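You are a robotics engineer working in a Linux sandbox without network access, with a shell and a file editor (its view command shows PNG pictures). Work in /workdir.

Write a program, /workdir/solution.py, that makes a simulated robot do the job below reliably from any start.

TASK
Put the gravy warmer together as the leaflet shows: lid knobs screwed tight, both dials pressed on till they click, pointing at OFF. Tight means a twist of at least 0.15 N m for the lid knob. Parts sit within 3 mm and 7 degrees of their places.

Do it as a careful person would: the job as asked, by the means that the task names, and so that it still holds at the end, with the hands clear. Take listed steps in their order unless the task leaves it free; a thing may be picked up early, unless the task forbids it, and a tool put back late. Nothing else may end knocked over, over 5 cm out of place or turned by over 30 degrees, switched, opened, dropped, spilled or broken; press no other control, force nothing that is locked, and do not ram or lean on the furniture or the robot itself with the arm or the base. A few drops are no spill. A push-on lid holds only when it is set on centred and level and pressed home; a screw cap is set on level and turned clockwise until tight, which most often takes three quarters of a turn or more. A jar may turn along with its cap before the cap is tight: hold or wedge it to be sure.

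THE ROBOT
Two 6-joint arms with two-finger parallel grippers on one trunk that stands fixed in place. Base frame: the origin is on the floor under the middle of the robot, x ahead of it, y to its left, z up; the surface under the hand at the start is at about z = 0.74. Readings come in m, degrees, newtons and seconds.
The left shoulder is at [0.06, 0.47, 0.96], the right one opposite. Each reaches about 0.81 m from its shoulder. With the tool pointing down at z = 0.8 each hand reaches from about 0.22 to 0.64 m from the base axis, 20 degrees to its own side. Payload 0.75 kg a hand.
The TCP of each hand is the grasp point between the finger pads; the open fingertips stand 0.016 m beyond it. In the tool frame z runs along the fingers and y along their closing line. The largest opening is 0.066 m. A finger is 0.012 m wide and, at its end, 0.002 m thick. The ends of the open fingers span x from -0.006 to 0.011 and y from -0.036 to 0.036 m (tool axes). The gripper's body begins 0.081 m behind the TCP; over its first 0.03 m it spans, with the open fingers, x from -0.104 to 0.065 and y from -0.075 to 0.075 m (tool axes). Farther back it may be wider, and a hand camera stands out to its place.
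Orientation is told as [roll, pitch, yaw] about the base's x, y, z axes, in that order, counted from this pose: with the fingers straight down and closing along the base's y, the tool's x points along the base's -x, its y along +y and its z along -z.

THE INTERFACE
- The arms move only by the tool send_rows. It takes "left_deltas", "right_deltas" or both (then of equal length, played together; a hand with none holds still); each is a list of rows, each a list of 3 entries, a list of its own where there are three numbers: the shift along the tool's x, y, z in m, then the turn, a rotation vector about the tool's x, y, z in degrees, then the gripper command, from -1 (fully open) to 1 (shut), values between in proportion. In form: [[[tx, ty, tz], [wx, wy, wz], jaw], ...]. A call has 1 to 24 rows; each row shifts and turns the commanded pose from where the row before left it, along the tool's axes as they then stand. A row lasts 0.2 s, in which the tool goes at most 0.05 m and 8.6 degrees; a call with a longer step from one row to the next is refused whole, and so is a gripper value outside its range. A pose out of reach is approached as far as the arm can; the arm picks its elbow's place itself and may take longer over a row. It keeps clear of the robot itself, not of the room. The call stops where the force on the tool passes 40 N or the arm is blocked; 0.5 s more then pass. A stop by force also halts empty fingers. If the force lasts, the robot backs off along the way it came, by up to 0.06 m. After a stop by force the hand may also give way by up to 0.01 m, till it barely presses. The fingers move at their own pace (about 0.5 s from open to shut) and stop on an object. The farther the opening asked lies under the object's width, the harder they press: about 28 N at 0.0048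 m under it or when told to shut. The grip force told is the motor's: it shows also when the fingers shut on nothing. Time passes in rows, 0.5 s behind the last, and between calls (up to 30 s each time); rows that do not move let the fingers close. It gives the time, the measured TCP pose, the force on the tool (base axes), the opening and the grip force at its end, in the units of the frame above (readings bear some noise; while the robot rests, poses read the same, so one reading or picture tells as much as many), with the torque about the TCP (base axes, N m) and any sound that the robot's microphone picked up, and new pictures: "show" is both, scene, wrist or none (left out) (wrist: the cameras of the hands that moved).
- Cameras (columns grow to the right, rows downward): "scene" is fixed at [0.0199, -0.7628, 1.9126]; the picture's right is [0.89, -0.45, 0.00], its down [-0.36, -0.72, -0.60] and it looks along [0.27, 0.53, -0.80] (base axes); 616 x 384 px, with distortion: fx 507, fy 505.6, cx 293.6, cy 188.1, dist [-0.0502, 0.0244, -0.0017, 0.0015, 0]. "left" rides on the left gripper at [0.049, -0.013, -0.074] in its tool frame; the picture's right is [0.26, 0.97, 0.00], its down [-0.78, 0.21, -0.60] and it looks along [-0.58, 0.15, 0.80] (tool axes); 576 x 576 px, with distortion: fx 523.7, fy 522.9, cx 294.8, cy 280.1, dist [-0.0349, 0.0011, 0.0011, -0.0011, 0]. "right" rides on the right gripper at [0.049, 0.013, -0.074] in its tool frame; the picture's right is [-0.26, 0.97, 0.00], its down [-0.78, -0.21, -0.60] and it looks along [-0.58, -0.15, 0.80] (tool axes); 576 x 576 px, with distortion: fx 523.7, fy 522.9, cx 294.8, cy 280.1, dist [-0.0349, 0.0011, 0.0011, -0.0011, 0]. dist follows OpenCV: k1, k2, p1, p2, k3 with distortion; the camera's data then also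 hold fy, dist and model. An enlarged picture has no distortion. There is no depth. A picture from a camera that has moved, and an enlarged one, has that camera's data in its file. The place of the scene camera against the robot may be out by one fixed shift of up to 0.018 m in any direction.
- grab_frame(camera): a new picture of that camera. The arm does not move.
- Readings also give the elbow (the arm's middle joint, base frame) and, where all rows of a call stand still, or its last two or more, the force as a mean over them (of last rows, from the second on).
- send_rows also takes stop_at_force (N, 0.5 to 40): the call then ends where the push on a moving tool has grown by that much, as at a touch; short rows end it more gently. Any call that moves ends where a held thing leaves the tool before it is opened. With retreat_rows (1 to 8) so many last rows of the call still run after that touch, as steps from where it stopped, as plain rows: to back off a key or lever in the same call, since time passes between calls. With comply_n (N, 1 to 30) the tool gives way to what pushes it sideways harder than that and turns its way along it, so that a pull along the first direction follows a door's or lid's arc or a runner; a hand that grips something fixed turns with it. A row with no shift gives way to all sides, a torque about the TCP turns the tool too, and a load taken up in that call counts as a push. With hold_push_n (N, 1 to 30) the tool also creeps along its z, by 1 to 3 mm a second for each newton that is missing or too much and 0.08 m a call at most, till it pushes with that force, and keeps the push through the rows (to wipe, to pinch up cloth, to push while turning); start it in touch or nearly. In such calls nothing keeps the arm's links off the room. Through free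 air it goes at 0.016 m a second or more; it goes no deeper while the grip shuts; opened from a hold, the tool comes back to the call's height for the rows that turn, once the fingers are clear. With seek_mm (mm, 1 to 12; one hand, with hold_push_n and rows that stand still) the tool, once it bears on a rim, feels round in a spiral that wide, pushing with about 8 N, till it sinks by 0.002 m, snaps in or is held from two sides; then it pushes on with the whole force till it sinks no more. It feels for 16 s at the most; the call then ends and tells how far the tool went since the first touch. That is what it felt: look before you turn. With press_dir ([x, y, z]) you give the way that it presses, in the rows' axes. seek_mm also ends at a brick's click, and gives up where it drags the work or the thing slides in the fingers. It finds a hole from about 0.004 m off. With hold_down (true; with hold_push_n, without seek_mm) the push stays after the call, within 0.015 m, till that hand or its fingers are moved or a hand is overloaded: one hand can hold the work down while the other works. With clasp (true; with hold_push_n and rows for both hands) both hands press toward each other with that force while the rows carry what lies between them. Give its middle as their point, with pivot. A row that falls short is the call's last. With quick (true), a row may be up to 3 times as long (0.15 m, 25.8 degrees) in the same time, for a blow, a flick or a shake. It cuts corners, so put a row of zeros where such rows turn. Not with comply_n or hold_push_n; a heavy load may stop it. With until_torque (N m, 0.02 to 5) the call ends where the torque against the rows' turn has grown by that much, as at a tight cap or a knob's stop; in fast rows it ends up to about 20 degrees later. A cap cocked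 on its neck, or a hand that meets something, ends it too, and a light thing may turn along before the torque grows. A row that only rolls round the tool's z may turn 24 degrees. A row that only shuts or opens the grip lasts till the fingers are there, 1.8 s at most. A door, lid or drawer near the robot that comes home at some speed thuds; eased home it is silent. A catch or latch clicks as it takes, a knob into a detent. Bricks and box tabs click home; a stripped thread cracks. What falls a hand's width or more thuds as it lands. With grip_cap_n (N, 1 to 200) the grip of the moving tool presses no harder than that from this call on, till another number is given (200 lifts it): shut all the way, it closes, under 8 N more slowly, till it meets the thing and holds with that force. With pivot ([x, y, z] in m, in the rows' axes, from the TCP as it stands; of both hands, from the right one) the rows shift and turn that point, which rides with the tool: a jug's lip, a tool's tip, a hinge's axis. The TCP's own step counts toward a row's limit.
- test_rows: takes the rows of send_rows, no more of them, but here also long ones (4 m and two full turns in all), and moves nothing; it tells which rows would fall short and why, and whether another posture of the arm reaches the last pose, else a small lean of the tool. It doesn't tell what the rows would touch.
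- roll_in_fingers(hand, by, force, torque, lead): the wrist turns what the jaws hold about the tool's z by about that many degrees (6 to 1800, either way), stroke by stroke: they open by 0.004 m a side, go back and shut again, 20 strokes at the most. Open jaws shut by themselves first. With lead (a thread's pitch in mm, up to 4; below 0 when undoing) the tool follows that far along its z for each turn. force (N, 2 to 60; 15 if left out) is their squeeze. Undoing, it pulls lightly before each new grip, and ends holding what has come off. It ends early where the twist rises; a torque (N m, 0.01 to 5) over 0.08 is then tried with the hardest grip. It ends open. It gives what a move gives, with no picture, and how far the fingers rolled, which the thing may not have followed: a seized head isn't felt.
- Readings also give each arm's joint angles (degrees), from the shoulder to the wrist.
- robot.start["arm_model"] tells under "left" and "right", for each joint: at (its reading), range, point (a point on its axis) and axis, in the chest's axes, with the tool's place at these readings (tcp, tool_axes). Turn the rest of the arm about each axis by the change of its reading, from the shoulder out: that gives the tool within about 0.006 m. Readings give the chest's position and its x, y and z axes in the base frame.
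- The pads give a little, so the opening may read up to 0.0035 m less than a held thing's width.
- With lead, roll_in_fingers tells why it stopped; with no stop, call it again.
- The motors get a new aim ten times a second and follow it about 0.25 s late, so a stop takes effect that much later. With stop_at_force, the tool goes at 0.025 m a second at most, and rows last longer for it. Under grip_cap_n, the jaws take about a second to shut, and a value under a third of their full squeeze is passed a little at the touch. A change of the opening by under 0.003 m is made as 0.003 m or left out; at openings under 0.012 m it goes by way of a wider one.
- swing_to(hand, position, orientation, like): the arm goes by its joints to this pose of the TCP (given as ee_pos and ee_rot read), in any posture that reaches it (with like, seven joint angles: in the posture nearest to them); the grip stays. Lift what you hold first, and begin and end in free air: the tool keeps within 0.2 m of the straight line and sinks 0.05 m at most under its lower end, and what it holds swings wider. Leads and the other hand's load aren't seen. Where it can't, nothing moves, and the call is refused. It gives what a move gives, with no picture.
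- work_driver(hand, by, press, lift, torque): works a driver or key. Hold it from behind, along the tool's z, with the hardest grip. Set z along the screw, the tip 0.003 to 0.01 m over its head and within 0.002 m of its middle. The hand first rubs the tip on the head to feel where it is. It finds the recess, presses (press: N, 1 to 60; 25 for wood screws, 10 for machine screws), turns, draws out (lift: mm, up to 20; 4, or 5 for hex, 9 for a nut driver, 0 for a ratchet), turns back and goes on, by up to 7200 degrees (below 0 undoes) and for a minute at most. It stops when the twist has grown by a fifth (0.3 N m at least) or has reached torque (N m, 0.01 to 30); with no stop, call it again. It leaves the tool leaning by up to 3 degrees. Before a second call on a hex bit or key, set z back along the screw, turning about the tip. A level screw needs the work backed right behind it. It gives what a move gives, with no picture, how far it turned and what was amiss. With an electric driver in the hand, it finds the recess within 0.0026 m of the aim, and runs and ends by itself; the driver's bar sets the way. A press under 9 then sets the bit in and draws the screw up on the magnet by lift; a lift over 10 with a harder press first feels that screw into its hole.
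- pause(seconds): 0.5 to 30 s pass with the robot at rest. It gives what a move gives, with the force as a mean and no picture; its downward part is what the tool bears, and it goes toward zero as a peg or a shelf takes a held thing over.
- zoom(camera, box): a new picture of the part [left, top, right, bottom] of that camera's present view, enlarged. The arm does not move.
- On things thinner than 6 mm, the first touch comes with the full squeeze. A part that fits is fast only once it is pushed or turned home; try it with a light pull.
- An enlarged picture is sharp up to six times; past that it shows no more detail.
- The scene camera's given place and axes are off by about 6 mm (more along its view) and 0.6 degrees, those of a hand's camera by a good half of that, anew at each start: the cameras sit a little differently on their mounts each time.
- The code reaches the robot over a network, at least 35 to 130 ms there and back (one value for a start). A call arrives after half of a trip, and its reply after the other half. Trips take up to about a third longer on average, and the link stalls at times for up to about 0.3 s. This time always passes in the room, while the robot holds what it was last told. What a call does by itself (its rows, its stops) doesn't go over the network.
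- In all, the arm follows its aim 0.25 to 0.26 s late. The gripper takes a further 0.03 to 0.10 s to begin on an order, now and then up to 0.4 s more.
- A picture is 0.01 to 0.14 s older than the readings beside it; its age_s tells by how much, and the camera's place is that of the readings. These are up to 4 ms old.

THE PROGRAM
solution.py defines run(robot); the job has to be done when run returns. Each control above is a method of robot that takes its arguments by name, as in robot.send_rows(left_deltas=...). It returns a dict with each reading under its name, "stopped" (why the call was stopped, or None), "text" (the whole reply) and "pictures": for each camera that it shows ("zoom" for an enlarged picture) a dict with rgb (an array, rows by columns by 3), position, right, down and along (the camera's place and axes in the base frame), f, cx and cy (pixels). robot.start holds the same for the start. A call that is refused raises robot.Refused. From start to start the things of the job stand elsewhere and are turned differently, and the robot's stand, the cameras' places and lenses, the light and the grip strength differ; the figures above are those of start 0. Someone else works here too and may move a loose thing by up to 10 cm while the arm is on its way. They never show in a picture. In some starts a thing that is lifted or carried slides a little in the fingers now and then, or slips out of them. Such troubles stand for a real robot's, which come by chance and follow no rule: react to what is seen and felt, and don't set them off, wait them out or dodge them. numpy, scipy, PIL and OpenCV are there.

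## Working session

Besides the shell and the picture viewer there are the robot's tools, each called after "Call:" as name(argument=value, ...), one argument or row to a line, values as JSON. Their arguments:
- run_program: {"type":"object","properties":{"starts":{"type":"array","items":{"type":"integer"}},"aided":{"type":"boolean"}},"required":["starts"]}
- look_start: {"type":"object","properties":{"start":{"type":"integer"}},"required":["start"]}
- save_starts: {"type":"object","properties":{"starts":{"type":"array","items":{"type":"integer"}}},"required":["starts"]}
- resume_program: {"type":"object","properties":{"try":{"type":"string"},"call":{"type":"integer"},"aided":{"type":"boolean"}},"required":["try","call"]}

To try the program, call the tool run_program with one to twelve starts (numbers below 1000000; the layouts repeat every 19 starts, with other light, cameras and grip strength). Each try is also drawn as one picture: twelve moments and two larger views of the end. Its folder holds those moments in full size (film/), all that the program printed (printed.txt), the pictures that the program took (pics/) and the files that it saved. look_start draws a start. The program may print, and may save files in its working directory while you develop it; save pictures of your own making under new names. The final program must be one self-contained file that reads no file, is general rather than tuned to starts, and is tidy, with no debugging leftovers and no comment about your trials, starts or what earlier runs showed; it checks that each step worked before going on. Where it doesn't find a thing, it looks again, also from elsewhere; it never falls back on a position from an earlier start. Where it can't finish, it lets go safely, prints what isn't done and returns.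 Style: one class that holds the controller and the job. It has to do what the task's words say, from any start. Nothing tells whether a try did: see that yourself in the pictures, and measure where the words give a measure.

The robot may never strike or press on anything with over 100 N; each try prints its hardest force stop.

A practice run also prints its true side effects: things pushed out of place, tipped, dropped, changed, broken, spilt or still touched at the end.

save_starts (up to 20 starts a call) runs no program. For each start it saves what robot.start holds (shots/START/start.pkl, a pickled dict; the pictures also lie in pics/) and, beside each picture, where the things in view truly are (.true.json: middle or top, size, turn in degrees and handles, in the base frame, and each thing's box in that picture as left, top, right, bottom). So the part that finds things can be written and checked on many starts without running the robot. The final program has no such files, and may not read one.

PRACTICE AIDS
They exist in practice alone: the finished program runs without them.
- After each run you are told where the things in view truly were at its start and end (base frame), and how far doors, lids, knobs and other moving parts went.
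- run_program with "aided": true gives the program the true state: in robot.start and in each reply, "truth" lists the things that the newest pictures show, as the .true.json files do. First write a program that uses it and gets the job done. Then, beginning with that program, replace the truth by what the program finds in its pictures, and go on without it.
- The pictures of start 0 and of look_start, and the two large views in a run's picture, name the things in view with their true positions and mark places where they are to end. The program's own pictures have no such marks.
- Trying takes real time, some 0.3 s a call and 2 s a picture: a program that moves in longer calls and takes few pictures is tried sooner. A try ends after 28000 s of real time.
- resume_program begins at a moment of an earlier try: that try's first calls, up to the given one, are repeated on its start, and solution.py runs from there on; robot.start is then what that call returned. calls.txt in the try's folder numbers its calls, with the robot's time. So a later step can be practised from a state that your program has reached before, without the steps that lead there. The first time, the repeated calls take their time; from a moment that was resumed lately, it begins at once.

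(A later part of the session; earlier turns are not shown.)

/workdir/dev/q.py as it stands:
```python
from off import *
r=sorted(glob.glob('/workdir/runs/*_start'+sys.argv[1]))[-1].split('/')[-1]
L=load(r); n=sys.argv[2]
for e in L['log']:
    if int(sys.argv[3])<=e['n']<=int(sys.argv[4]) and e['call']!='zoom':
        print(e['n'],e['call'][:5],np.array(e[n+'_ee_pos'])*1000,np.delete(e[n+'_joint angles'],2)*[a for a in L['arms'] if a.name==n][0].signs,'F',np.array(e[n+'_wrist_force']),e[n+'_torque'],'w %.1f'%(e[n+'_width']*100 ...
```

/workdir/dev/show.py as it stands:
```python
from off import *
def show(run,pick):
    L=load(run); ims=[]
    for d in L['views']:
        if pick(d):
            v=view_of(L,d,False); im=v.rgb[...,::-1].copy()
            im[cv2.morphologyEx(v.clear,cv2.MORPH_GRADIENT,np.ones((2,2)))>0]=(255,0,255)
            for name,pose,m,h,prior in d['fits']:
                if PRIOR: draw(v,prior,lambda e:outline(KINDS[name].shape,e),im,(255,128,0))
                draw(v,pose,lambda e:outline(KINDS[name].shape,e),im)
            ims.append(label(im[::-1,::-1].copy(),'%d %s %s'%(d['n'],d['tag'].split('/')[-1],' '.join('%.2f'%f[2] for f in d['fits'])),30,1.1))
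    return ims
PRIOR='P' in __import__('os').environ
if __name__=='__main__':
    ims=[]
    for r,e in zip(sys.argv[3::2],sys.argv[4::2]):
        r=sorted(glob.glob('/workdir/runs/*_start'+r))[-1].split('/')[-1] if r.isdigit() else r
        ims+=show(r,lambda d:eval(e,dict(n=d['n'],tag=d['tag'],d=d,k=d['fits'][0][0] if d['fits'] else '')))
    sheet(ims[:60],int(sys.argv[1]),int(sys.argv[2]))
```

Call:
run_program(
  starts=[116,117,121,122,123,124,127,129,130,132],
  aided=true,
)

```text
start 116: the program ran to its end; ended at 1960 s after 1250 calls; force stops 0; side effects: none; picture: runs/020_start116/film.png
truly, at the start (base frame, m): gravy warmer middle [0.524, 0.02, 0.786], turned -172.0 degrees; red crock middle [0.607, 0.287, 0.79], turned -95.0 degrees; crock lid middle [0.409, 0.315, 0.772], turned 159.0 degrees; knob collar middle [0.594, 0.417, 0.757], turned -23.0 degrees; cream crock middle [0.699, -0.342, 0.787], turned 98.0 degrees; crock lid middle [0.446, -0.301, 0.772], turned 174.0 degrees; knob collar middle [0.595, -0.248, 0.757], turned 30.0 degrees; lid knob middle [0.542, 0.409, 0.765], turned -95.0 degrees; lid knob middle [0.571, -0.387, 0.765], turned -15.0 degrees; heat dial middle [0.478, -0.444, 0.755], turned -78.0 degrees; left crock board middle [0.535, 0.331, 0.746], turned -95.0 degrees; right crock board middle [0.523, -0.32, 0.746], turned -87.0 degrees
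truly, at the end (base frame, m): gravy warmer middle [0.526, 0.019, 0.786], turned -172.0 degrees; red crock middle [0.604, 0.006, 0.808], turned -176.0 degrees; crock lid middle [0.604, 0.005, 0.858], turned -76.0 degrees; knob collar middle [0.604, 0.005, 0.865], turned -125.0 degrees; cream crock middle [0.454, -0.015, 0.808], turned 95.0 degrees; crock lid middle [0.455, -0.015, 0.858], turned 57.0 degrees; knob collar middle [0.454, -0.015, 0.865], turned -133.0 degrees; lid knob middle [0.604, 0.005, 0.883], turned 141.0 degrees; heat dial middle [0.59, 0.099, 0.831], turned -172.0 degrees; lid knob middle [0.455, -0.015, 0.883], turned -131.0 degrees; heat dial middle [0.441, 0.078, 0.831], turned -171.0 degrees; blue napkin middle [0.546, -0.59, 0.759], its own corners [[0.582, -0.485, 0.741], [0.636, -0.597, 0.741], [0.457, -0.671, 0.742], [0.53, -0.6, 0.784]], 24% lying open; right crock board middle [0.523, -0.32, 0.746], turned -87.0 degrees; left crock board middle [0.535, 0.331, 0.746], turned -95.0 degrees
Trying again: the crock does not show in the fingers.
Trying again: the crock does not show in the fingers.
Trying again: the crock does not show in the fingers.
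The gravy warmer is put together.

start 117: the program ran to its end; ended at 2156 s after 1216 calls; force stops 0; side effects: none; picture: runs/020_start117/film.png
truly, at the start (base frame, m): gravy warmer middle [0.466, 0.044, 0.786], turned 155.0 degrees; red crock middle [0.546, 0.289, 0.79], turned -92.0 degrees; crock lid middle [0.317, 0.305, 0.772], turned -142.0 degrees; knob collar middle [0.551, 0.405, 0.757], turned -92.0 degrees; cream crock middle [0.567, -0.187, 0.79], turned 93.0 degrees; crock lid middle [0.402, -0.247, 0.772], turned -90.0 degrees; knob collar middle [0.345, -0.344, 0.757], turned -145.0 degrees; lid knob middle [0.476, 0.408, 0.765], turned -92.0 degrees; heat dial middle [0.415, 0.438, 0.761], turned -150.0 degrees; heat dial middle [0.372, -0.422, 0.749], turned -43.0 degrees; right crock board middle [0.48, -0.285, 0.746], turned -90.0 degrees; left crock board middle [0.473, 0.33, 0.746], turned -92.0 degrees
truly, at the end (base frame, m): gravy warmer middle [0.466, 0.045, 0.786], turned 155.0 degrees; red crock middle [0.523, -0.009, 0.808], turned -70.0 degrees; crock lid middle [0.385, 0.052, 0.858], turned -37.0 degrees; knob collar middle [0.385, 0.052, 0.865], turned -137.0 degrees; cream crock middle [0.388, 0.053, 0.808], turned -93.0 degrees; crock lid middle [0.524, -0.009, 0.858], turned 170.0 degrees; knob collar middle [0.524, -0.009, 0.865], turned 145.0 degrees; lid knob middle [0.385, 0.052, 0.883], turned -116.0 degrees; heat dial middle [0.563, 0.077, 0.831], turned 155.0 degrees; lid knob middle [0.524, -0.009, 0.883], turned 64.0 degrees; heat dial middle [0.427, 0.14, 0.831], turned 156.0 degrees; blue napkin middle [0.496, -0.59, 0.759], its own corners [[0.532, -0.484, 0.741], [0.586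, -0.597, 0.741], [0.408, -0.671, 0.742], [0.48, -0.6, 0.784]], 24% lying open; left crock board middle [0.473, 0.33, 0.746], turned -92.0 degrees; right crock board middle [0.48, -0.285, 0.746], turned -90.0 degrees
Trying again: the left hand does not get to its place.
Trying again: the left arm was stopped: stopped in row 8 (left hand): the held thing left the tool; the comman
Trying again: the knob does not get tight.
Trying again: the knob does not get tight.
Trying again: the knob does not get tight.
Trying again: the knob does not get tight.
Trying again: the knob does not get tight.
Trying again: the knob does not get tight.
Stopped: the knob could not be fitted.
Not done: the knob on the cream side is loose.

start 121: the program ran to its end; ended at 764 s after 554 calls; force stops 0; side effects: none; picture: runs/020_start121/film.png
truly, at the start (base frame, m): gravy warmer middle [0.463, 0.108, 0.786], turned -13.0 degrees; red crock middle [0.555, 0.387, 0.79], turned -90.0 degrees; crock lid middle [0.398, 0.425, 0.772], turned 95.0 degrees; knob collar middle [0.555, 0.503, 0.757], turned -90.0 degrees; cream crock middle [0.62, -0.202, 0.786], turned 170.0 degrees; crock lid middle [0.355, -0.141, 0.772], turned -48.0 degrees; knob collar middle [0.617, -0.31, 0.745], turned -49.0 degrees; lid knob middle [0.504, 0.529, 0.765], turned -35.0 degrees; heat dial middle [0.393, 0.548, 0.755], turned 82.0 degrees; lid knob middle [0.419, -0.258, 0.765], turned -151.0 degrees; heat dial middle [0.307, -0.256, 0.761], turned -112.0 degrees; right crock board middle [0.445, -0.175, 0.746], turned -92.0 degrees; left crock board middle [0.48, 0.425, 0.746], turned -90.0 degrees
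truly, at the end (base frame, m): gravy warmer middle [0.463, 0.107, 0.786], turned -13.0 degrees; red crock middle [0.555, 0.387, 0.79], turned -90.0 degrees; crock lid middle [0.398, 0.425, 0.772], turned 95.0 degrees; knob collar middle [0.555, 0.503, 0.757], turned -90.0 degrees; cream crock middle [0.394, 0.147, 0.808], turned -165.0 degrees; crock lid middle [0.355, -0.141, 0.772], turned -48.0 degrees; knob collar middle [0.617, -0.31, 0.745], turned -49.0 degrees; lid knob middle [0.504, 0.529, 0.765], turned -35.0 degrees; lid knob middle [0.419, -0.258, 0.765], turned -151.0 degrees; heat dial middle [0.374, 0.056, 0.831], turned -13.0 degrees; blue napkin middle [0.496, -0.49, 0.759], its own corners [[0.532, -0.384, 0.741], [0.586, -0.497, 0.741], [0.408, -0.571, 0.742], [0.48, -0.5, 0.784]], 24% lying open; left crock board middle [0.48, 0.425, 0.746], turned -90.0 degrees; right crock board middle [0.445, -0.175, 0.746], turned -92.0 degrees
Trying again: the left hand does not get to its place.
Trying again: the left hand does not get to its place.
Trying again: the left hand does not get to its place.
Trying again: the left hand does not get to its place.
Trying again: the left hand does not get to its place.
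Trying again: the left hand does not get to its place.
Trying again: the left hand does not get to its place.
Trying again: the left hand does not get to its place.
Stopped: the crock could not be fitted.
Not done: the crock on the red side is not in its place.
Not done: the crock on the cream side is not in its p

start 122: the program ran to its end; ended at 381 s after 218 calls; force stops 0; side effects: none; picture: runs/020_start122/film.png
truly, at the start (base frame, m): gravy warmer middle [0.542, -0.052, 0.786], turned -89.0 degrees; red crock middle [0.546, 0.238, 0.79], turned -82.0 degrees; crock lid middle [0.335, 0.192, 0.772], turned -56.0 degrees; knob collar middle [0.531, 0.353, 0.757], turned -82.0 degrees; cream crock middle [0.555, -0.297, 0.79], turned -90.0 degrees; crock lid middle [0.402, -0.297, 0.772], turned -90.0 degrees; knob collar middle [0.416, -0.517, 0.745], turned 107.0 degrees; lid knob middle [0.456, 0.343, 0.765], turned -82.0 degrees; heat dial middle [0.282, 0.353, 0.755], turned -92.0 degrees; lid knob middle [0.522, -0.503, 0.753], turned -128.0 degrees; heat dial middle [0.467, -0.425, 0.761], turned -76.0 degrees; right crock board middle [0.48, -0.335, 0.746], turned -90.0 degrees; left crock board middle [0.467, 0.266, 0.746], turned -82.0 degrees
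truly, at the end (base frame, m): gravy warmer middle [0.542, -0.052, 0.786], turned -89.0 degrees; red crock middle [0.546, 0.238, 0.79], turned -82.0 degrees; crock lid middle [0.335, 0.192, 0.772], turned -56.0 degrees; knob collar middle [0.531, 0.353, 0.757], turned -82.0 degrees; cream crock middle [0.555, -0.297, 0.79], turned -90.0 degrees; crock lid middle [0.402, -0.297, 0.772], turned -90.0 degrees; knob collar middle [0.416, -0.517, 0.745], turned 107.0 degrees; heat dial middle [0.282, 0.353, 0.755], turned -92.0 degrees; lid knob middle [0.522, -0.503, 0.753], turned -128.0 degrees; heat dial middle [0.467, -0.425, 0.761], turned -76.0 degrees; right crock board middle [0.48, -0.335, 0.746], turned -90.0 degrees; blue napkin middle [0.496, -0.64, 0.759], its own corners [[0.532, -0.535, 0.741], [0.586, -0.647, 0.741], [0.407, -0.721, 0.742], [0.48, -0.65, 0.784]], 24% lying open; left crock board middle [0.467, 0.266, 0.746], turned -82.0 degrees
Trying again: the left arm was stopped: out of reach.
Trying again: the left arm was stopped: out of reach.
Trying again: the left arm was stopped: out of reach.
Trying again: the left arm was stopped: out of reach.
Trying again: the left arm was stopped: out of reach.
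Trying again: the left arm was stopped: out of reach.
Trying again: the left arm was stopped: out of reach.
Trying again: the left arm was stopped: out of reach.
Stopped: the dial could not be fitted.
Not done: the dial on the red side is not in its place.
Not done: the dial on the cream side is not in its pla

start 123: the program ran to its end; ended at 1745 s after 977 calls; force stops 0; side effects: none; picture: runs/020_start123/film.png
truly, at the start (base frame, m): gravy warmer middle [0.446, 0.126, 0.786], turned 169.0 degrees; red crock middle [0.534, 0.358, 0.79], turned -165.0 degrees; crock lid middle [0.345, 0.367, 0.772], turned -138.0 degrees; knob collar middle [0.542, 0.522, 0.757], turned -82.0 degrees; cream crock middle [0.554, -0.144, 0.79], turned -97.0 degrees; crock lid middle [0.376, -0.139, 0.772], turned 8.0 degrees; knob collar middle [0.371, -0.333, 0.745], turned -15.0 degrees; lid knob middle [0.497, 0.515, 0.765], turned 2.0 degrees; heat dial middle [0.396, 0.482, 0.761], turned -52.0 degrees; lid knob middle [0.551, -0.305, 0.753], turned -154.0 degrees; heat dial middle [0.386, -0.241, 0.761], turned -27.0 degrees; right crock board middle [0.475, -0.173, 0.746], turned -97.0 degrees
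truly, at the end (base frame, m): gravy warmer middle [0.446, 0.127, 0.786], turned 169.0 degrees; red crock middle [0.515, 0.088, 0.808], turned -155.0 degrees; crock lid middle [0.515, 0.087, 0.858], turned -88.0 degrees; knob collar middle [0.369, 0.119, 0.865], turned 163.0 degrees; cream crock middle [0.368, 0.119, 0.808], turned 120.0 degrees; crock lid middle [0.369, 0.119, 0.858], turned 13.0 degrees; lid knob middle [0.497, 0.515, 0.765], turned 2.0 degrees; heat dial middle [0.385, 0.21, 0.831], turned 170.0 degrees; lid knob middle [0.369, 0.119, 0.883], turned -93.0 degrees; heat dial middle [0.533, 0.181, 0.831], turned 167.0 degrees; left crock board middle [0.478, 0.435, 0.746], turned -82.0 degrees; blue napkin middle [0.496, -0.49, 0.759], its own corners [[0.532, -0.384, 0.741], [0.586, -0.497, 0.741], [0.408, -0.571, 0.742], [0.48, -0.5, 0.784]], 24% lying open; right crock board middle [0.475, -0.173, 0.746], turned -97.0 degrees
Trying again: the crock does not sit right.
Trying again: the knob does not get tight.
Trying again: the knob does not get tight.
Trying again: the knob does not get tight.
Trying again: the knob does not get tight.
Trying again: the knob does not get tight.
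Trying again: the knob does not get tight.
Trying again: the knob does not get tight.
Trying again: the knob does not get tight.
Stopped: the knob could not be fitted.
Not done: the knob on the red side is not in its place.
Not done: the knob on the cream side is loose.

start 124: the program ran to its end; ended at 1768 s after 1044 calls; force stops 0; side effects: none; picture: runs/020_start124/film.png
truly, at the start (base frame, m): gravy warmer middle [0.426, -0.04, 0.786], turned -94.0 degrees; red crock middle [0.593, 0.256, 0.788], turned 88.0 degrees; crock lid middle [0.365, 0.233, 0.772], turned 100.0 degrees; knob collar middle [0.524, 0.372, 0.757], turned 106.0 degrees; cream crock middle [0.491, -0.302, 0.79], turned -92.0 degrees; crock lid middle [0.307, -0.3, 0.772], turned 158.0 degrees; knob collar middle [0.571, -0.169, 0.745], turned -84.0 degrees; lid knob middle [0.43, 0.353, 0.765], turned -90.0 degrees; heat dial middle [0.256, 0.401, 0.755], turned 146.0 degrees; lid knob middle [0.454, -0.409, 0.765], turned -44.0 degrees; heat dial middle [0.409, -0.496, 0.749], turned 114.0 degrees; left crock board middle [0.43, 0.275, 0.746], turned -90.0 degrees; right crock board middle [0.414, -0.337, 0.746], turned -92.0 degrees; warmer leaflet middle [0.743, -0.066, 0.873], turned -100.0 degrees
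truly, at the end (base frame, m): gravy warmer middle [0.426, -0.04, 0.786], turned -94.0 degrees; red crock middle [0.456, 0.033, 0.808], turned 33.0 degrees; crock lid middle [0.457, 0.033, 0.858], turned -36.0 degrees; knob collar middle [0.456, 0.033, 0.865], turned -40.0 degrees; cream crock middle [0.445, -0.117, 0.808], turned -138.0 degrees; crock lid middle [0.445, -0.117, 0.858], turned -51.0 degrees; knob collar middle [0.445, -0.117, 0.865], turned -35.0 degrees; lid knob middle [0.457, 0.033, 0.883], turned -20.0 degrees; heat dial middle [0.362, 0.04, 0.831], turned -93.0 degrees; heat dial middle [0.351, -0.109, 0.831], turned -93.0 degrees; right crock board middle [0.414, -0.337, 0.746], turned -92.0 degrees; blue napkin middle [0.446, -0.64, 0.759], its own corners [[0.482, -0.534, 0.741], [0.536, -0.647, 0.741], [0.358, -0.721, 0.742], [0.43, -0.65, 0.784]], 24% lying open; left crock board middle [0.43, 0.275, 0.746], turned -90.0 degrees
The gravy warmer is put together.

start 127: the program ran to its end; ended at 292 s after 175 calls; force stops 0; side effects: warm dial cream is still touched; picture: runs/020_start127/film.png
truly, at the start (base frame, m): gravy warmer middle [0.443, 0.02, 0.786], turned -89.0 degrees; red crock middle [0.596, 0.308, 0.788], turned -176.0 degrees; crock lid middle [0.352, 0.287, 0.772], turned -90.0 degrees; knob collar middle [0.496, 0.417, 0.757], turned 127.0 degrees; cream crock middle [0.593, -0.303, 0.786], turned 6.0 degrees; crock lid middle [0.336, -0.241, 0.772], turned -88.0 degrees; knob collar middle [0.31, -0.451, 0.745], turned -16.0 degrees; lid knob middle [0.425, 0.422, 0.765], turned 88.0 degrees; lid knob middle [0.436, -0.398, 0.757], turned 2.0 degrees; heat dial middle [0.247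, -0.345, 0.755], turned -79.0 degrees; right crock board middle [0.416, -0.276, 0.746], turned -88.0 degrees; left crock board middle [0.43, 0.325, 0.746], turned -90.0 degrees
truly, at the end (base frame, m): gravy warmer middle [0.443, 0.02, 0.786], turned -89.0 degrees; red crock middle [0.596, 0.308, 0.788], turned -176.0 degrees; crock lid middle [0.352, 0.287, 0.772], turned -90.0 degrees; knob collar middle [0.496, 0.417, 0.757], turned 127.0 degrees; cream crock middle [0.593, -0.303, 0.786], turned 6.0 degrees; crock lid middle [0.336, -0.241, 0.772], turned -88.0 degrees; knob collar middle [0.31, -0.451, 0.745], turned -16.0 degrees; lid knob middle [0.436, -0.398, 0.757], turned 2.0 degrees; heat dial middle [0.322, -0.466, 1.037], turned 88.0 degrees; blue napkin middle [0.446, -0.59, 0.759], its own corners [[0.482, -0.485, 0.741], [0.536, -0.597, 0.741], [0.357, -0.671, 0.742], [0.43, -0.6, 0.784]], 24% lying open; left crock board middle [0.43, 0.325, 0.746], turned -90.0 degrees; right crock board middle [0.416, -0.276, 0.746], turned -88.0 degrees
Trying again: the dial does not show in the fingers.
Trying again: the right arm was stopped: out of reach.
Trying again: the right arm was stopped: out of reach.
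Trying again: the right arm was stopped: out of reach.
Trying again: the right arm was stopped: out of reach.
Trying again: the right arm was stopped: out of reach.
Trying again: the right arm was stopped: out of reach.
Trying again: the right arm was stopped: out of reach.
Stopped: the dial could not be fitted.
While drawing back: the right arm was stopped: out of reach.
Not done: the dial on the red side is not in its place.
Not done: the dial on the cream side is not in its pla

start 129: the program ran to its end; ended at 1741 s after 1126 calls; force stops 0; side effects: none; picture: runs/020_start129/film.png
truly, at the start (base frame, m): gravy warmer middle [0.485, 0.004, 0.786], turned 168.0 degrees; red crock middle [0.542, 0.253, 0.79], turned -16.0 degrees; crock lid middle [0.345, 0.32, 0.772], turned -158.0 degrees; cream crock middle [0.572, -0.236, 0.79], turned 92.0 degrees; crock lid middle [0.343, -0.283, 0.772], turned 30.0 degrees; knob collar middle [0.562, -0.33, 0.757], turned -150.0 degrees; lid knob middle [0.486, 0.421, 0.765], turned -104.0 degrees; lid knob middle [0.448, -0.438, 0.753], turned -3.0 degrees; heat dial middle [0.392, -0.432, 0.756], turned 160.0 degrees; left crock board middle [0.467, 0.345, 0.746], turned -104.0 degrees; right crock board middle [0.49, -0.312, 0.746], turned -90.0 degrees
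truly, at the end (base frame, m): gravy warmer middle [0.485, 0.004, 0.786], turned 168.0 degrees; red crock middle [0.552, -0.036, 0.808], turned 6.0 degrees; crock lid middle [0.408, -0.004, 0.858], turned 53.0 degrees; knob collar middle [0.407, -0.004, 0.865], turned -12.0 degrees; cream crock middle [0.407, -0.003, 0.808], turned 96.0 degrees; crock lid middle [0.554, -0.036, 0.858], turned -88.0 degrees; knob collar middle [0.554, -0.036, 0.865], turned 90.0 degrees; lid knob middle [0.408, -0.004, 0.883], turned 55.0 degrees; heat dial middle [0.573, 0.057, 0.831], turned 167.0 degrees; lid knob middle [0.554, -0.036, 0.883], turned -70.0 degrees; heat dial middle [0.426, 0.088, 0.831], turned 168.0 degrees; left crock board middle [0.467, 0.345, 0.746], turned -104.0 degrees; blue napkin middle [0.496, -0.59, 0.759], its own corners [[0.532, -0.485, 0.741], [0.586, -0.597, 0.741], [0.407, -0.671, 0.742], [0.48, -0.6, 0.784]], 24% lying open; right crock board middle [0.49, -0.312, 0.746], turned -90.0 degrees
The gravy warmer is put together.

start 130: the program ran to its end; ended at 774 s after 544 calls; force stops 0; side effects: none; picture: runs/020_start130/film.png
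truly, at the start (base frame, m): gravy warmer middle [0.528, 0.052, 0.786], turned 0.0 degrees; red crock middle [0.611, 0.296, 0.79], turned -83.0 degrees; crock lid middle [0.46, 0.277, 0.772], turned -83.0 degrees; knob collar middle [0.581, 0.42, 0.757], turned -23.0 degrees; cream crock middle [0.59, -0.218, 0.79], turned -96.0 degrees; crock lid middle [0.395, -0.198, 0.772], turned -153.0 degrees; knob collar middle [0.616, -0.447, 0.745], turned 84.0 degrees; lid knob middle [0.522, 0.402, 0.765], turned -83.0 degrees; heat dial middle [0.403, 0.361, 0.761], turned -77.0 degrees; lid knob middle [0.528, -0.35, 0.765], turned 152.0 degrees; heat dial middle [0.334, -0.352, 0.749], turned 175.0 degrees; right crock board middle [0.511, -0.248, 0.746], turned -96.0 degrees; left crock board middle [0.532, 0.324, 0.746], turned -83.0 degrees
truly, at the end (base frame, m): gravy warmer middle [0.527, 0.052, 0.786], turned 0.0 degrees; red crock middle [0.611, 0.296, 0.79], turned -83.0 degrees; crock lid middle [0.46, 0.277, 0.772], turned -83.0 degrees; knob collar middle [0.581, 0.42, 0.757], turned -23.0 degrees; cream crock middle [0.452, 0.075, 0.808], turned -33.0 degrees; crock lid middle [0.395, -0.198, 0.772], turned -153.0 degrees; knob collar middle [0.616, -0.447, 0.745], turned 84.0 degrees; heat dial middle [0.452, -0.018, 0.831], turned 3.0 degrees; lid knob middle [0.528, -0.35, 0.765], turned 152.0 degrees; heat dial middle [0.602, -0.017, 0.831], turned 0.0 degrees; blue napkin middle [0.546, -0.59, 0.759], its own corners [[0.582, -0.485, 0.741], [0.636, -0.597, 0.741], [0.457, -0.671, 0.742], [0.53, -0.6, 0.784]], 24% lying open; left crock board middle [0.532, 0.324, 0.746], turned -83.0 degrees; right crock board middle [0.511, -0.248, 0.746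], turned -96.0 degrees
Trying again: the left hand does not get to its place.
Trying again: the left hand does not get to its place.
Trying again: the left hand does not get to its place.
Trying again: the left hand does not get to its place.
Trying again: the left hand does not get to its place.
Trying again: the left hand does not get to its place.
Trying again: the left hand does not get to its place.
Trying again: the left hand does not get to its place.
Stopped: the crock could not be fitted.
Not done: the crock on the red side is not in its place.
Not done: the crock on the cream side is not in its p

start 132: the program ran to its end; ended at 1823 s after 1153 calls; force stops 0; side effects: none; picture: runs/020_start132/film.png
truly, at the start (base frame, m): gravy warmer middle [0.483, 0.015, 0.786], turned -172.0 degrees; red crock middle [0.563, 0.25, 0.79], turned 82.0 degrees; crock lid middle [0.39, 0.25, 0.772], turned -91.0 degrees; knob collar middle [0.546, 0.363, 0.757], turned -91.0 degrees; cream crock middle [0.559, -0.291, 0.79], turned -91.0 degrees; crock lid middle [0.406, -0.29, 0.772], turned -91.0 degrees; knob collar middle [0.547, -0.495, 0.745], turned 164.0 degrees; lid knob middle [0.465, 0.356, 0.765], turned 117.0 degrees; heat dial middle [0.309, 0.371, 0.755], turned 47.0 degrees; lid knob middle [0.479, -0.494, 0.753], turned 109.0 degrees; heat dial middle [0.353, -0.479, 0.749], turned 48.0 degrees; right crock board middle [0.484, -0.328, 0.746], turned -91.0 degrees; left crock board middle [0.469, 0.286, 0.746], turned -91.0 degrees
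truly, at the end (base frame, m): gravy warmer middle [0.483, 0.014, 0.786], turned -172.0 degrees; red crock middle [0.561, 0.002, 0.808], turned -12.0 degrees; crock lid middle [0.563, 0.002, 0.858], turned 9.0 degrees; cream crock middle [0.411, -0.019, 0.808], turned -49.0 degrees; crock lid middle [0.413, -0.02, 0.858], turned -142.0 degrees; knob collar middle [0.413, -0.02, 0.865], turned 25.0 degrees; lid knob middle [0.413, -0.02, 0.883], turned -19.0 degrees; heat dial middle [0.548, 0.094, 0.831], turned -174.0 degrees; heat dial middle [0.399, 0.074, 0.831], turned -171.0 degrees; right crock board middle [0.484, -0.328, 0.746], turned -91.0 degrees; blue napkin middle [0.496, -0.64, 0.759], its own corners [[0.532, -0.535, 0.741], [0.586, -0.647, 0.741], [0.407, -0.721, 0.742], [0.48, -0.65, 0.784]], 24% lying open; left crock board middle [0.469, 0.286, 0.746], turned -91.0 degrees
Trying again: the lid does not show in the fingers.
Trying again: the lid does not show in the fingers.
The gravy warmer is put together.
```

```bash
cd /workdir; grep -m1 -B14 "does not get to its place" runs/020_start121/log.txt | cut -c1-150; echo; grep -m1 -B5 "out of reach" runs/020_start122/log.txt | cut -c1-150; echo; grep -m1 -B16 "out of reach" runs/020_start127/log.txt | cut -c1-150; head -c 600 runs/020_start122/calls.txt
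```

```text
260    glide [ 1.3 -1.5 -3.4] F [-1. -2.  3.] e55
261    glide [ 0.1 -1.6 -3.5] F [-3. -7.  4.] e58
262    m crock 0.41/164  d [-0.6  0.2  0.6] tilt 0.7 w [-74.5  21.7 -50.2]  T [-3.5  4.2 -0.9] 0 -160.0
265   glide [-0.8  0.7  1.2] F [10. 16. -3.] e64
267  > examine right crock1 t=396
269   m crock 0.63/372  d [ 4.2 -4.9 -5.9] tilt 0.2 w [-75.8  23.4 -50.9]  T [-4.   1.2 -1.3] 0 -165.0
269  route crock 1 cost 2.4 left lean 25 direct 0.9s
269  > inspect left t=399
272   learn True 0.94/188 [-0.4 -0.4  0.   0.3]
272  > examine left crock1 t=409
274   m crock 0.72/416  d [ 0.2 -2.  -1. ] tilt 0.1 w [-75.3  21.5 -51.9]  T [-3.5  3.9 -0.3] 0 -165.0
274  > pick left crock1 t=412
279   m crock 0.62/229  d [ 0.2 -0.  -0. ] tilt 0.1 w [-75.1  21.4 -51.9]  T [-3.8  3.9 -0.3] 0 -165.0
281   m crock 0.61/268  d [-0.   0.5  0.4] tilt 0.1 w [-75.2  21.9 -51.5]  T [-3.8  3.5 -0.7] 0 -165.0
!! Trying again: the left hand does not get to its place.

75   learn True 0.90/237 [ 0.1  0.1  0.  -0.1]
75  > examine left dial0 t=118
77   m dial 0.90/172  d [-3.4  0.9 -0.5] tilt 88.7 [300.8 346.7 754.3] off 2.5 True T [-10.1   6.2   0.5] 89 -92.0
77  > pick left dial0 t=122
83   m dial 0.77/133  d [-3.5  1.6 -0.2] tilt 88.3 [297.3 348.2 754.1] off 3.0 False T [-6.6  4.6  0.7] 89 -92.0
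!! Trying again: the left arm was stopped: out of reach.

94   m dial 0.80/163  d [-0.4 -0.5 -0.1] tilt 90.0 [ 258.8 -342.1  778.2] off -10.8 False T [-1.2  0.9  1.8] 90 -79.0
94  > place right t=171
99   m dial 0.78/163  d [-0. -0. -0.] tilt 0.4 w [ 72.4 -71.   44.9] off -170.1 False T [-2.  -0.3  0.3] 1 81.0
100   glide [-0.1  1.8  0.8] F [-3. -8.  6.] e109
101   base [ 0.  -0.   0.3] 0.76/55
102   glide [-0.1  1.3  1.5] F [-2. -8.  6.] e108
103   m dial 0.75/163  d [-0. -0.  0.] tilt 0.9 w [ 73.7 -70.9  18.8] off -170.0 False T [-1.1  0.   0.5] 1 81.0
104   settle 1 [0.  1.4 2.9] [ 0.3  0.6 -0.2]
105   glide [-0.1  0.2  7.3] F [ -7. -12.  13.] e108
106   glide [-0.1  0.2 10.3] F [ -7. -12.  13.] e108
107   m dial 0.61/160 FAIL d [0. 0. 0.] tilt 0.9 w [ 74.7 -71.    9.6] off -169.4 False T [-1.   0.1  0.6] 1 80.0
108   m dial 0.60/159 FAIL d [0. 0. 0.] tilt 0.9 w [ 74.7 -71.    9.6] off -169.4 False T [-1.   0.1  0.6] 1 80.0
!! Trying again: the dial does not show in the fingers.
108 > recover t=193
111  > put_down right t=198
114   m dial 0.81/159  d [-0.   0.   0.1] tilt 1.1 w [ -6.  -68.1  41.4] off -168.8 False T [-0.8  0.1  0.8] 1 80.0
!! Trying again: the right arm was stopped: out of reach.
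1 0.9 s swing_to
2 6.1 s send_rows
3 7.0 s swing_to
4 9.2 s send_rows
5 11.8 s send_rows
6 11.9 s zoom
7 14.6 s send_rows
8 14.7 s zoom
9 16.6 s send_rows
10 16.7 s zoom
11 18.5 s send_rows
12 18.6 s zoom
13 22.8 s send_rows
14 22.9 s zoom
15 25.1 s send_rows
16 25.2 s zoom
17 27.4 s send_rows
18 27.6 s zoom
19 30.1 s send_rows
20 30.2 s zoom
21 32.6 s send_rows
22 32.7 s zoom
23 36.6 s send_rows
24 36.7 s zoom
25 37.1 s zoom
26 37.7 s zoom
27 44.5 s send_rows
28 44.6 s zoom
29 45.0 s zoom
30 45.6 s zoom
31 46.5 s zoom
32 50.9 s send_rows
33 51.0 s zoom
34 54.2 s send_rows
35 54.3 s zoom
36 57
```

```bash
cd /workdir/dev && python3 q.py 121 left 278 293 | cut -c1-125; echo;  python3 q.py 122 left 80 86| cut -c1-125; echo; python3 q.py 127 right 112 124| cut -c1-125; ./lg 127 72 94 130 | grep -v learn; python3 show.py 4 330 121 "n==281" 122 "n==83" 127 "n in (99,101,103,107)" 116 "k=='crock' and d['fits'][0][2]<.36 and n<300"
```

```text
278 swing [421.9 209.5 888.8] [-26.8  14.  111.  -33.   39.8  33. ] F [-0.3 -0.2 -4. ] [-0.06, -0.24, 0.15] w 30.0  
280 send_ [429.4 187.2 842.1] [-29.1  21.6 110.4 -39.6  32.   39. ] F [-8.8  7.   8.3] [0.16, 0.23, -0.12] w 29.8  
282 send_ [430.  187.  842.2] [-28.9  21.8 110.1 -40.   32.4  39.5] F [-1.7  0.7  6.2] [0.0, -0.42, 0.17] w 29.6  
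283 send_ [429.9 187.1 842.2] [-28.9  21.8 110.1 -40.   32.4  39.6] F [-1.6 -1.1  6.2] [0.05, -0.37, 0.13] w 29.8  
284 send_ [429.2 187.9 842.4] [-28.6  21.9 110.  -40.6  33.2  40.1] F [-4.9  2.9  9.2] [0.1, -0.4, 0.07] w 29.6  
285 send_ [429.2 188.  842.2] [-28.6  22.  109.8 -40.3  33.5  39.9] F [-3.4  4.   9.8] [0.07, -0.03, -0.01] w 29.6  
286 send_ [429.2 187.9 842.1] [-28.8  22.  109.7 -39.2  33.5  39.1] F [-6.1  6.6 10.5] [0.11, -0.34, 0.2] w 29.6  
287 send_ [429.3 188.  842.2] [-28.6  22.  109.6 -39.6  33.7  39.4] F [-1.5  1.7  9.5] [0.01, -0.26, 0.08] w 29.6  
288 send_ [429.3 188.  842.2] [-28.6  22.  109.6 -39.5  33.7  39.2] F [-1.8  0.9 11.4] [0.06, -0.1, -0.03] w 29.6  
289 send_ [429.5 188.  842.2] [-28.5  22.2 109.4 -39.7  34.2  39.2] F [-6.3  2.7 12.6] [0.16, -0.42, 0.09] w 29.6  
290 send_ [429.5 188.1 842.2] [-28.6  22.2 109.2 -39.1  34.3  38.8] F [-4.4  4.6 15.3] [0.07, 0.06, -0.03] w 29.6  
291 send_ [429.6 188.1 842.2] [-28.4  22.2 109.2 -39.6  34.4  39.1] F [-5.1  3.9 14. ] [0.23, -0.44, 0.1] w 29.6  
292 send_ [429.7 188.1 842.2] [-28.4  22.3 109.1 -39.4  34.7  39. ] F [-6.7  6.9 16.6] [0.16, -0.33, 0.25] w 29.6  
293 send_ [429.8 188.  841.9] [-28.7  22.  109.6 -39.3  33.5  39.3] F [ 2.9  1.9 23.1] [0.38, 0.24, -0.05] w 28.8  

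80 send_ [277.8 354.2 831.8] [-47.9   1.5 143.4  37.3  44.   82.4] F [ 1.2 -0.7  5.2] [0.2, 0.08, 0.17] w 49.9  
81 send_ [276.9 343.3 824.8] [-51.1   2.4 145.4  44.   40.1  99.5] F [ 1.3 -1.1  4.2] [0.12, 0.01, 0.14] w 49.9  
82 swing [277.2 342.5 824.9] [-51.3   2.4 145.4  44.4  40.   99.1] F [ 0.8 -0.5 -2.1] [-0.18, 0.02, -0.04] w 49.9  
84 send_ [283.4 347.6 790.3] [-49.3  10.2 146.7  55.4  32.9  88.2] F [ 0.6 -3.1  5.2] [0.22, -0.02, 0.14] w 49.9  
85 swing [283.3 347.6 790.1] [-49.3  10.2 146.7  55.6  32.9  87.8] F [ 0.4  0.7 -2.7] [-0.22, 0.11, -0.04] w 49.9  
86 send_ [283.  347.5 790.3] [-49.4  10.2 146.7  55.5  33.   87.8] F [-0.8  2.8 -1.7] [-0.16, 0.06, -0.03] w 49.9  

112 send_ [376.7   5.6 873.5] [  75.3   48.7   88.1 -101.2   71.4  135.3] F [ -2.3 -12.7   5.7] [-0.01, -0.25, -0.1] w 30.8  
113 swing [377.    5.9 874. ] [  75.3   48.7   87.9 -101.2   71.5  135.3] F [-0.9 -4.6  1.3] [-0.03, 0.28, 0.09] w 30.8  
115 send_ [377.5   7.  846.7] [  75.3   53.1   86.1 -102.3   72.5  138.4] F [ -3.  -11.5   9.2] [0.0, 0.27, 0.11] w 30.8  
116 swing [377.8   6.8 847.1] [  75.3   53.1   86.  -102.3   72.6  138.3] F [ 0.6 -4.3  0.8] [-0.04, -0.08, 0.05] w 30.8  
117 send_ [377.8   6.8 847.1] [  75.3   53.1   86.  -102.3   72.6  138.3] F [-1.  -4.   0.5] [-0.02, -0.09, 0.06] w 30.8  
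118 send_ [377.8   6.8 847.1] [  75.3   53.1   86.  -102.3   72.6  138.3] F [-0.5 -4.5  0.2] [0.0, -0.11, 0.01] w 30.8  
119 send_ [377.8   7.1 864.8] [  75.2   50.5   87.2 -102.2   72.2  136.9] F [ 3.1 13.3 -9.7] [0.01, -0.29, -0.11] w 30.8  
120 send_ [377.5   6.  867.3] [  75.3   50.3   87.6 -102.7   72.6  137.1] F [ 3.9 12.8 -8.9] [0.02, 0.25, 0.14] w 30.8  
121 swing [377.4   6.  867.4] [  75.3   50.3   87.6 -102.7   72.7  137.1] F [-0.4 -2.3 -0.2] [-0.02, -0.08, 0.01] w 30.8  
123 send_ [377.8   6.4 849.7] [  75.3   53.    86.4 -103.2   73.1  138.8] F [ -3.1 -13.3  10.2] [0.04, 0.28, 0.1] w 30.8  
124 swing [377.9   6.4 849.7] [  75.2   53.    86.4 -103.2   73.1  138.8] F [-1.4 -5.9  0.6] [0.0, 0.04, 0.15] w 30.8  
72  > notice right t=113
74   identify [494.8 -526. 780.] None
75  > notice right t=118
77   identify [483.2 -549.2 780.] None
77 > search lidNone t=118
77 > search lidNone t=118
77 > search collarNone t=118
77 > search collarNone t=118
77 > search knobNone t=118
77 > search knobNone t=118
77 > search dialNone t=118
77 > search dialNone t=118
77 > search dialNone t=118
77 > search dialNone t=118
77 route dial 0 cost 1.0 left lean -5 direct 0.7s
77 route dial 1 cost 8.0 right lean 85 direct 0.9s
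77 route dial 0 cost 1.5 left lean 30 direct 0.6s
77 route dial 1 cost 9.3 right lean -110 ('via', array([309.4, -372.6, 768.]), 90) 19.3s
77 > search dial1 t=118
77 > install dial1 t=118
77  route dial 1 cost 8.0 right lean 85 direct 1.0s
77  > inspect right t=118
79  > examine right dial1 t=146
81   m dial 0.89/174  d [0.1 -0.9 0.] tilt 89.9 [260. -343.4 755.4] off -10.6 True T [-4.4 0.2 -0.4] 90 -79.0
81  > pick right dial1 t=150
87   m dial 0.80/194  d [-2.8 0.1 -1.8] tilt 89.5 [257.2 -343.3 753.5] off -10.6 False T [-1.6 0.1 1.4] 90 -79.0
89   m dial 0.67/190  d [0.2 -0.2 -0.9] tilt 89.8 [257.4 -343.6 752.7] off -10.5 False T [-1.8 0.3 2.3] 90 -79.0
90   settle 1 [1.1 1.1 2.5] [-0.3 -0.1 0.9]
92   closed 30.8
94   m dial 0.80/163  d [-0.4 -0.5 -0.1] tilt 90.0 [258.8 -342.1 778.2] off -10.8 False T [-1.2 0.9 1.8] 90 -79.0
94  > place right t=171
```

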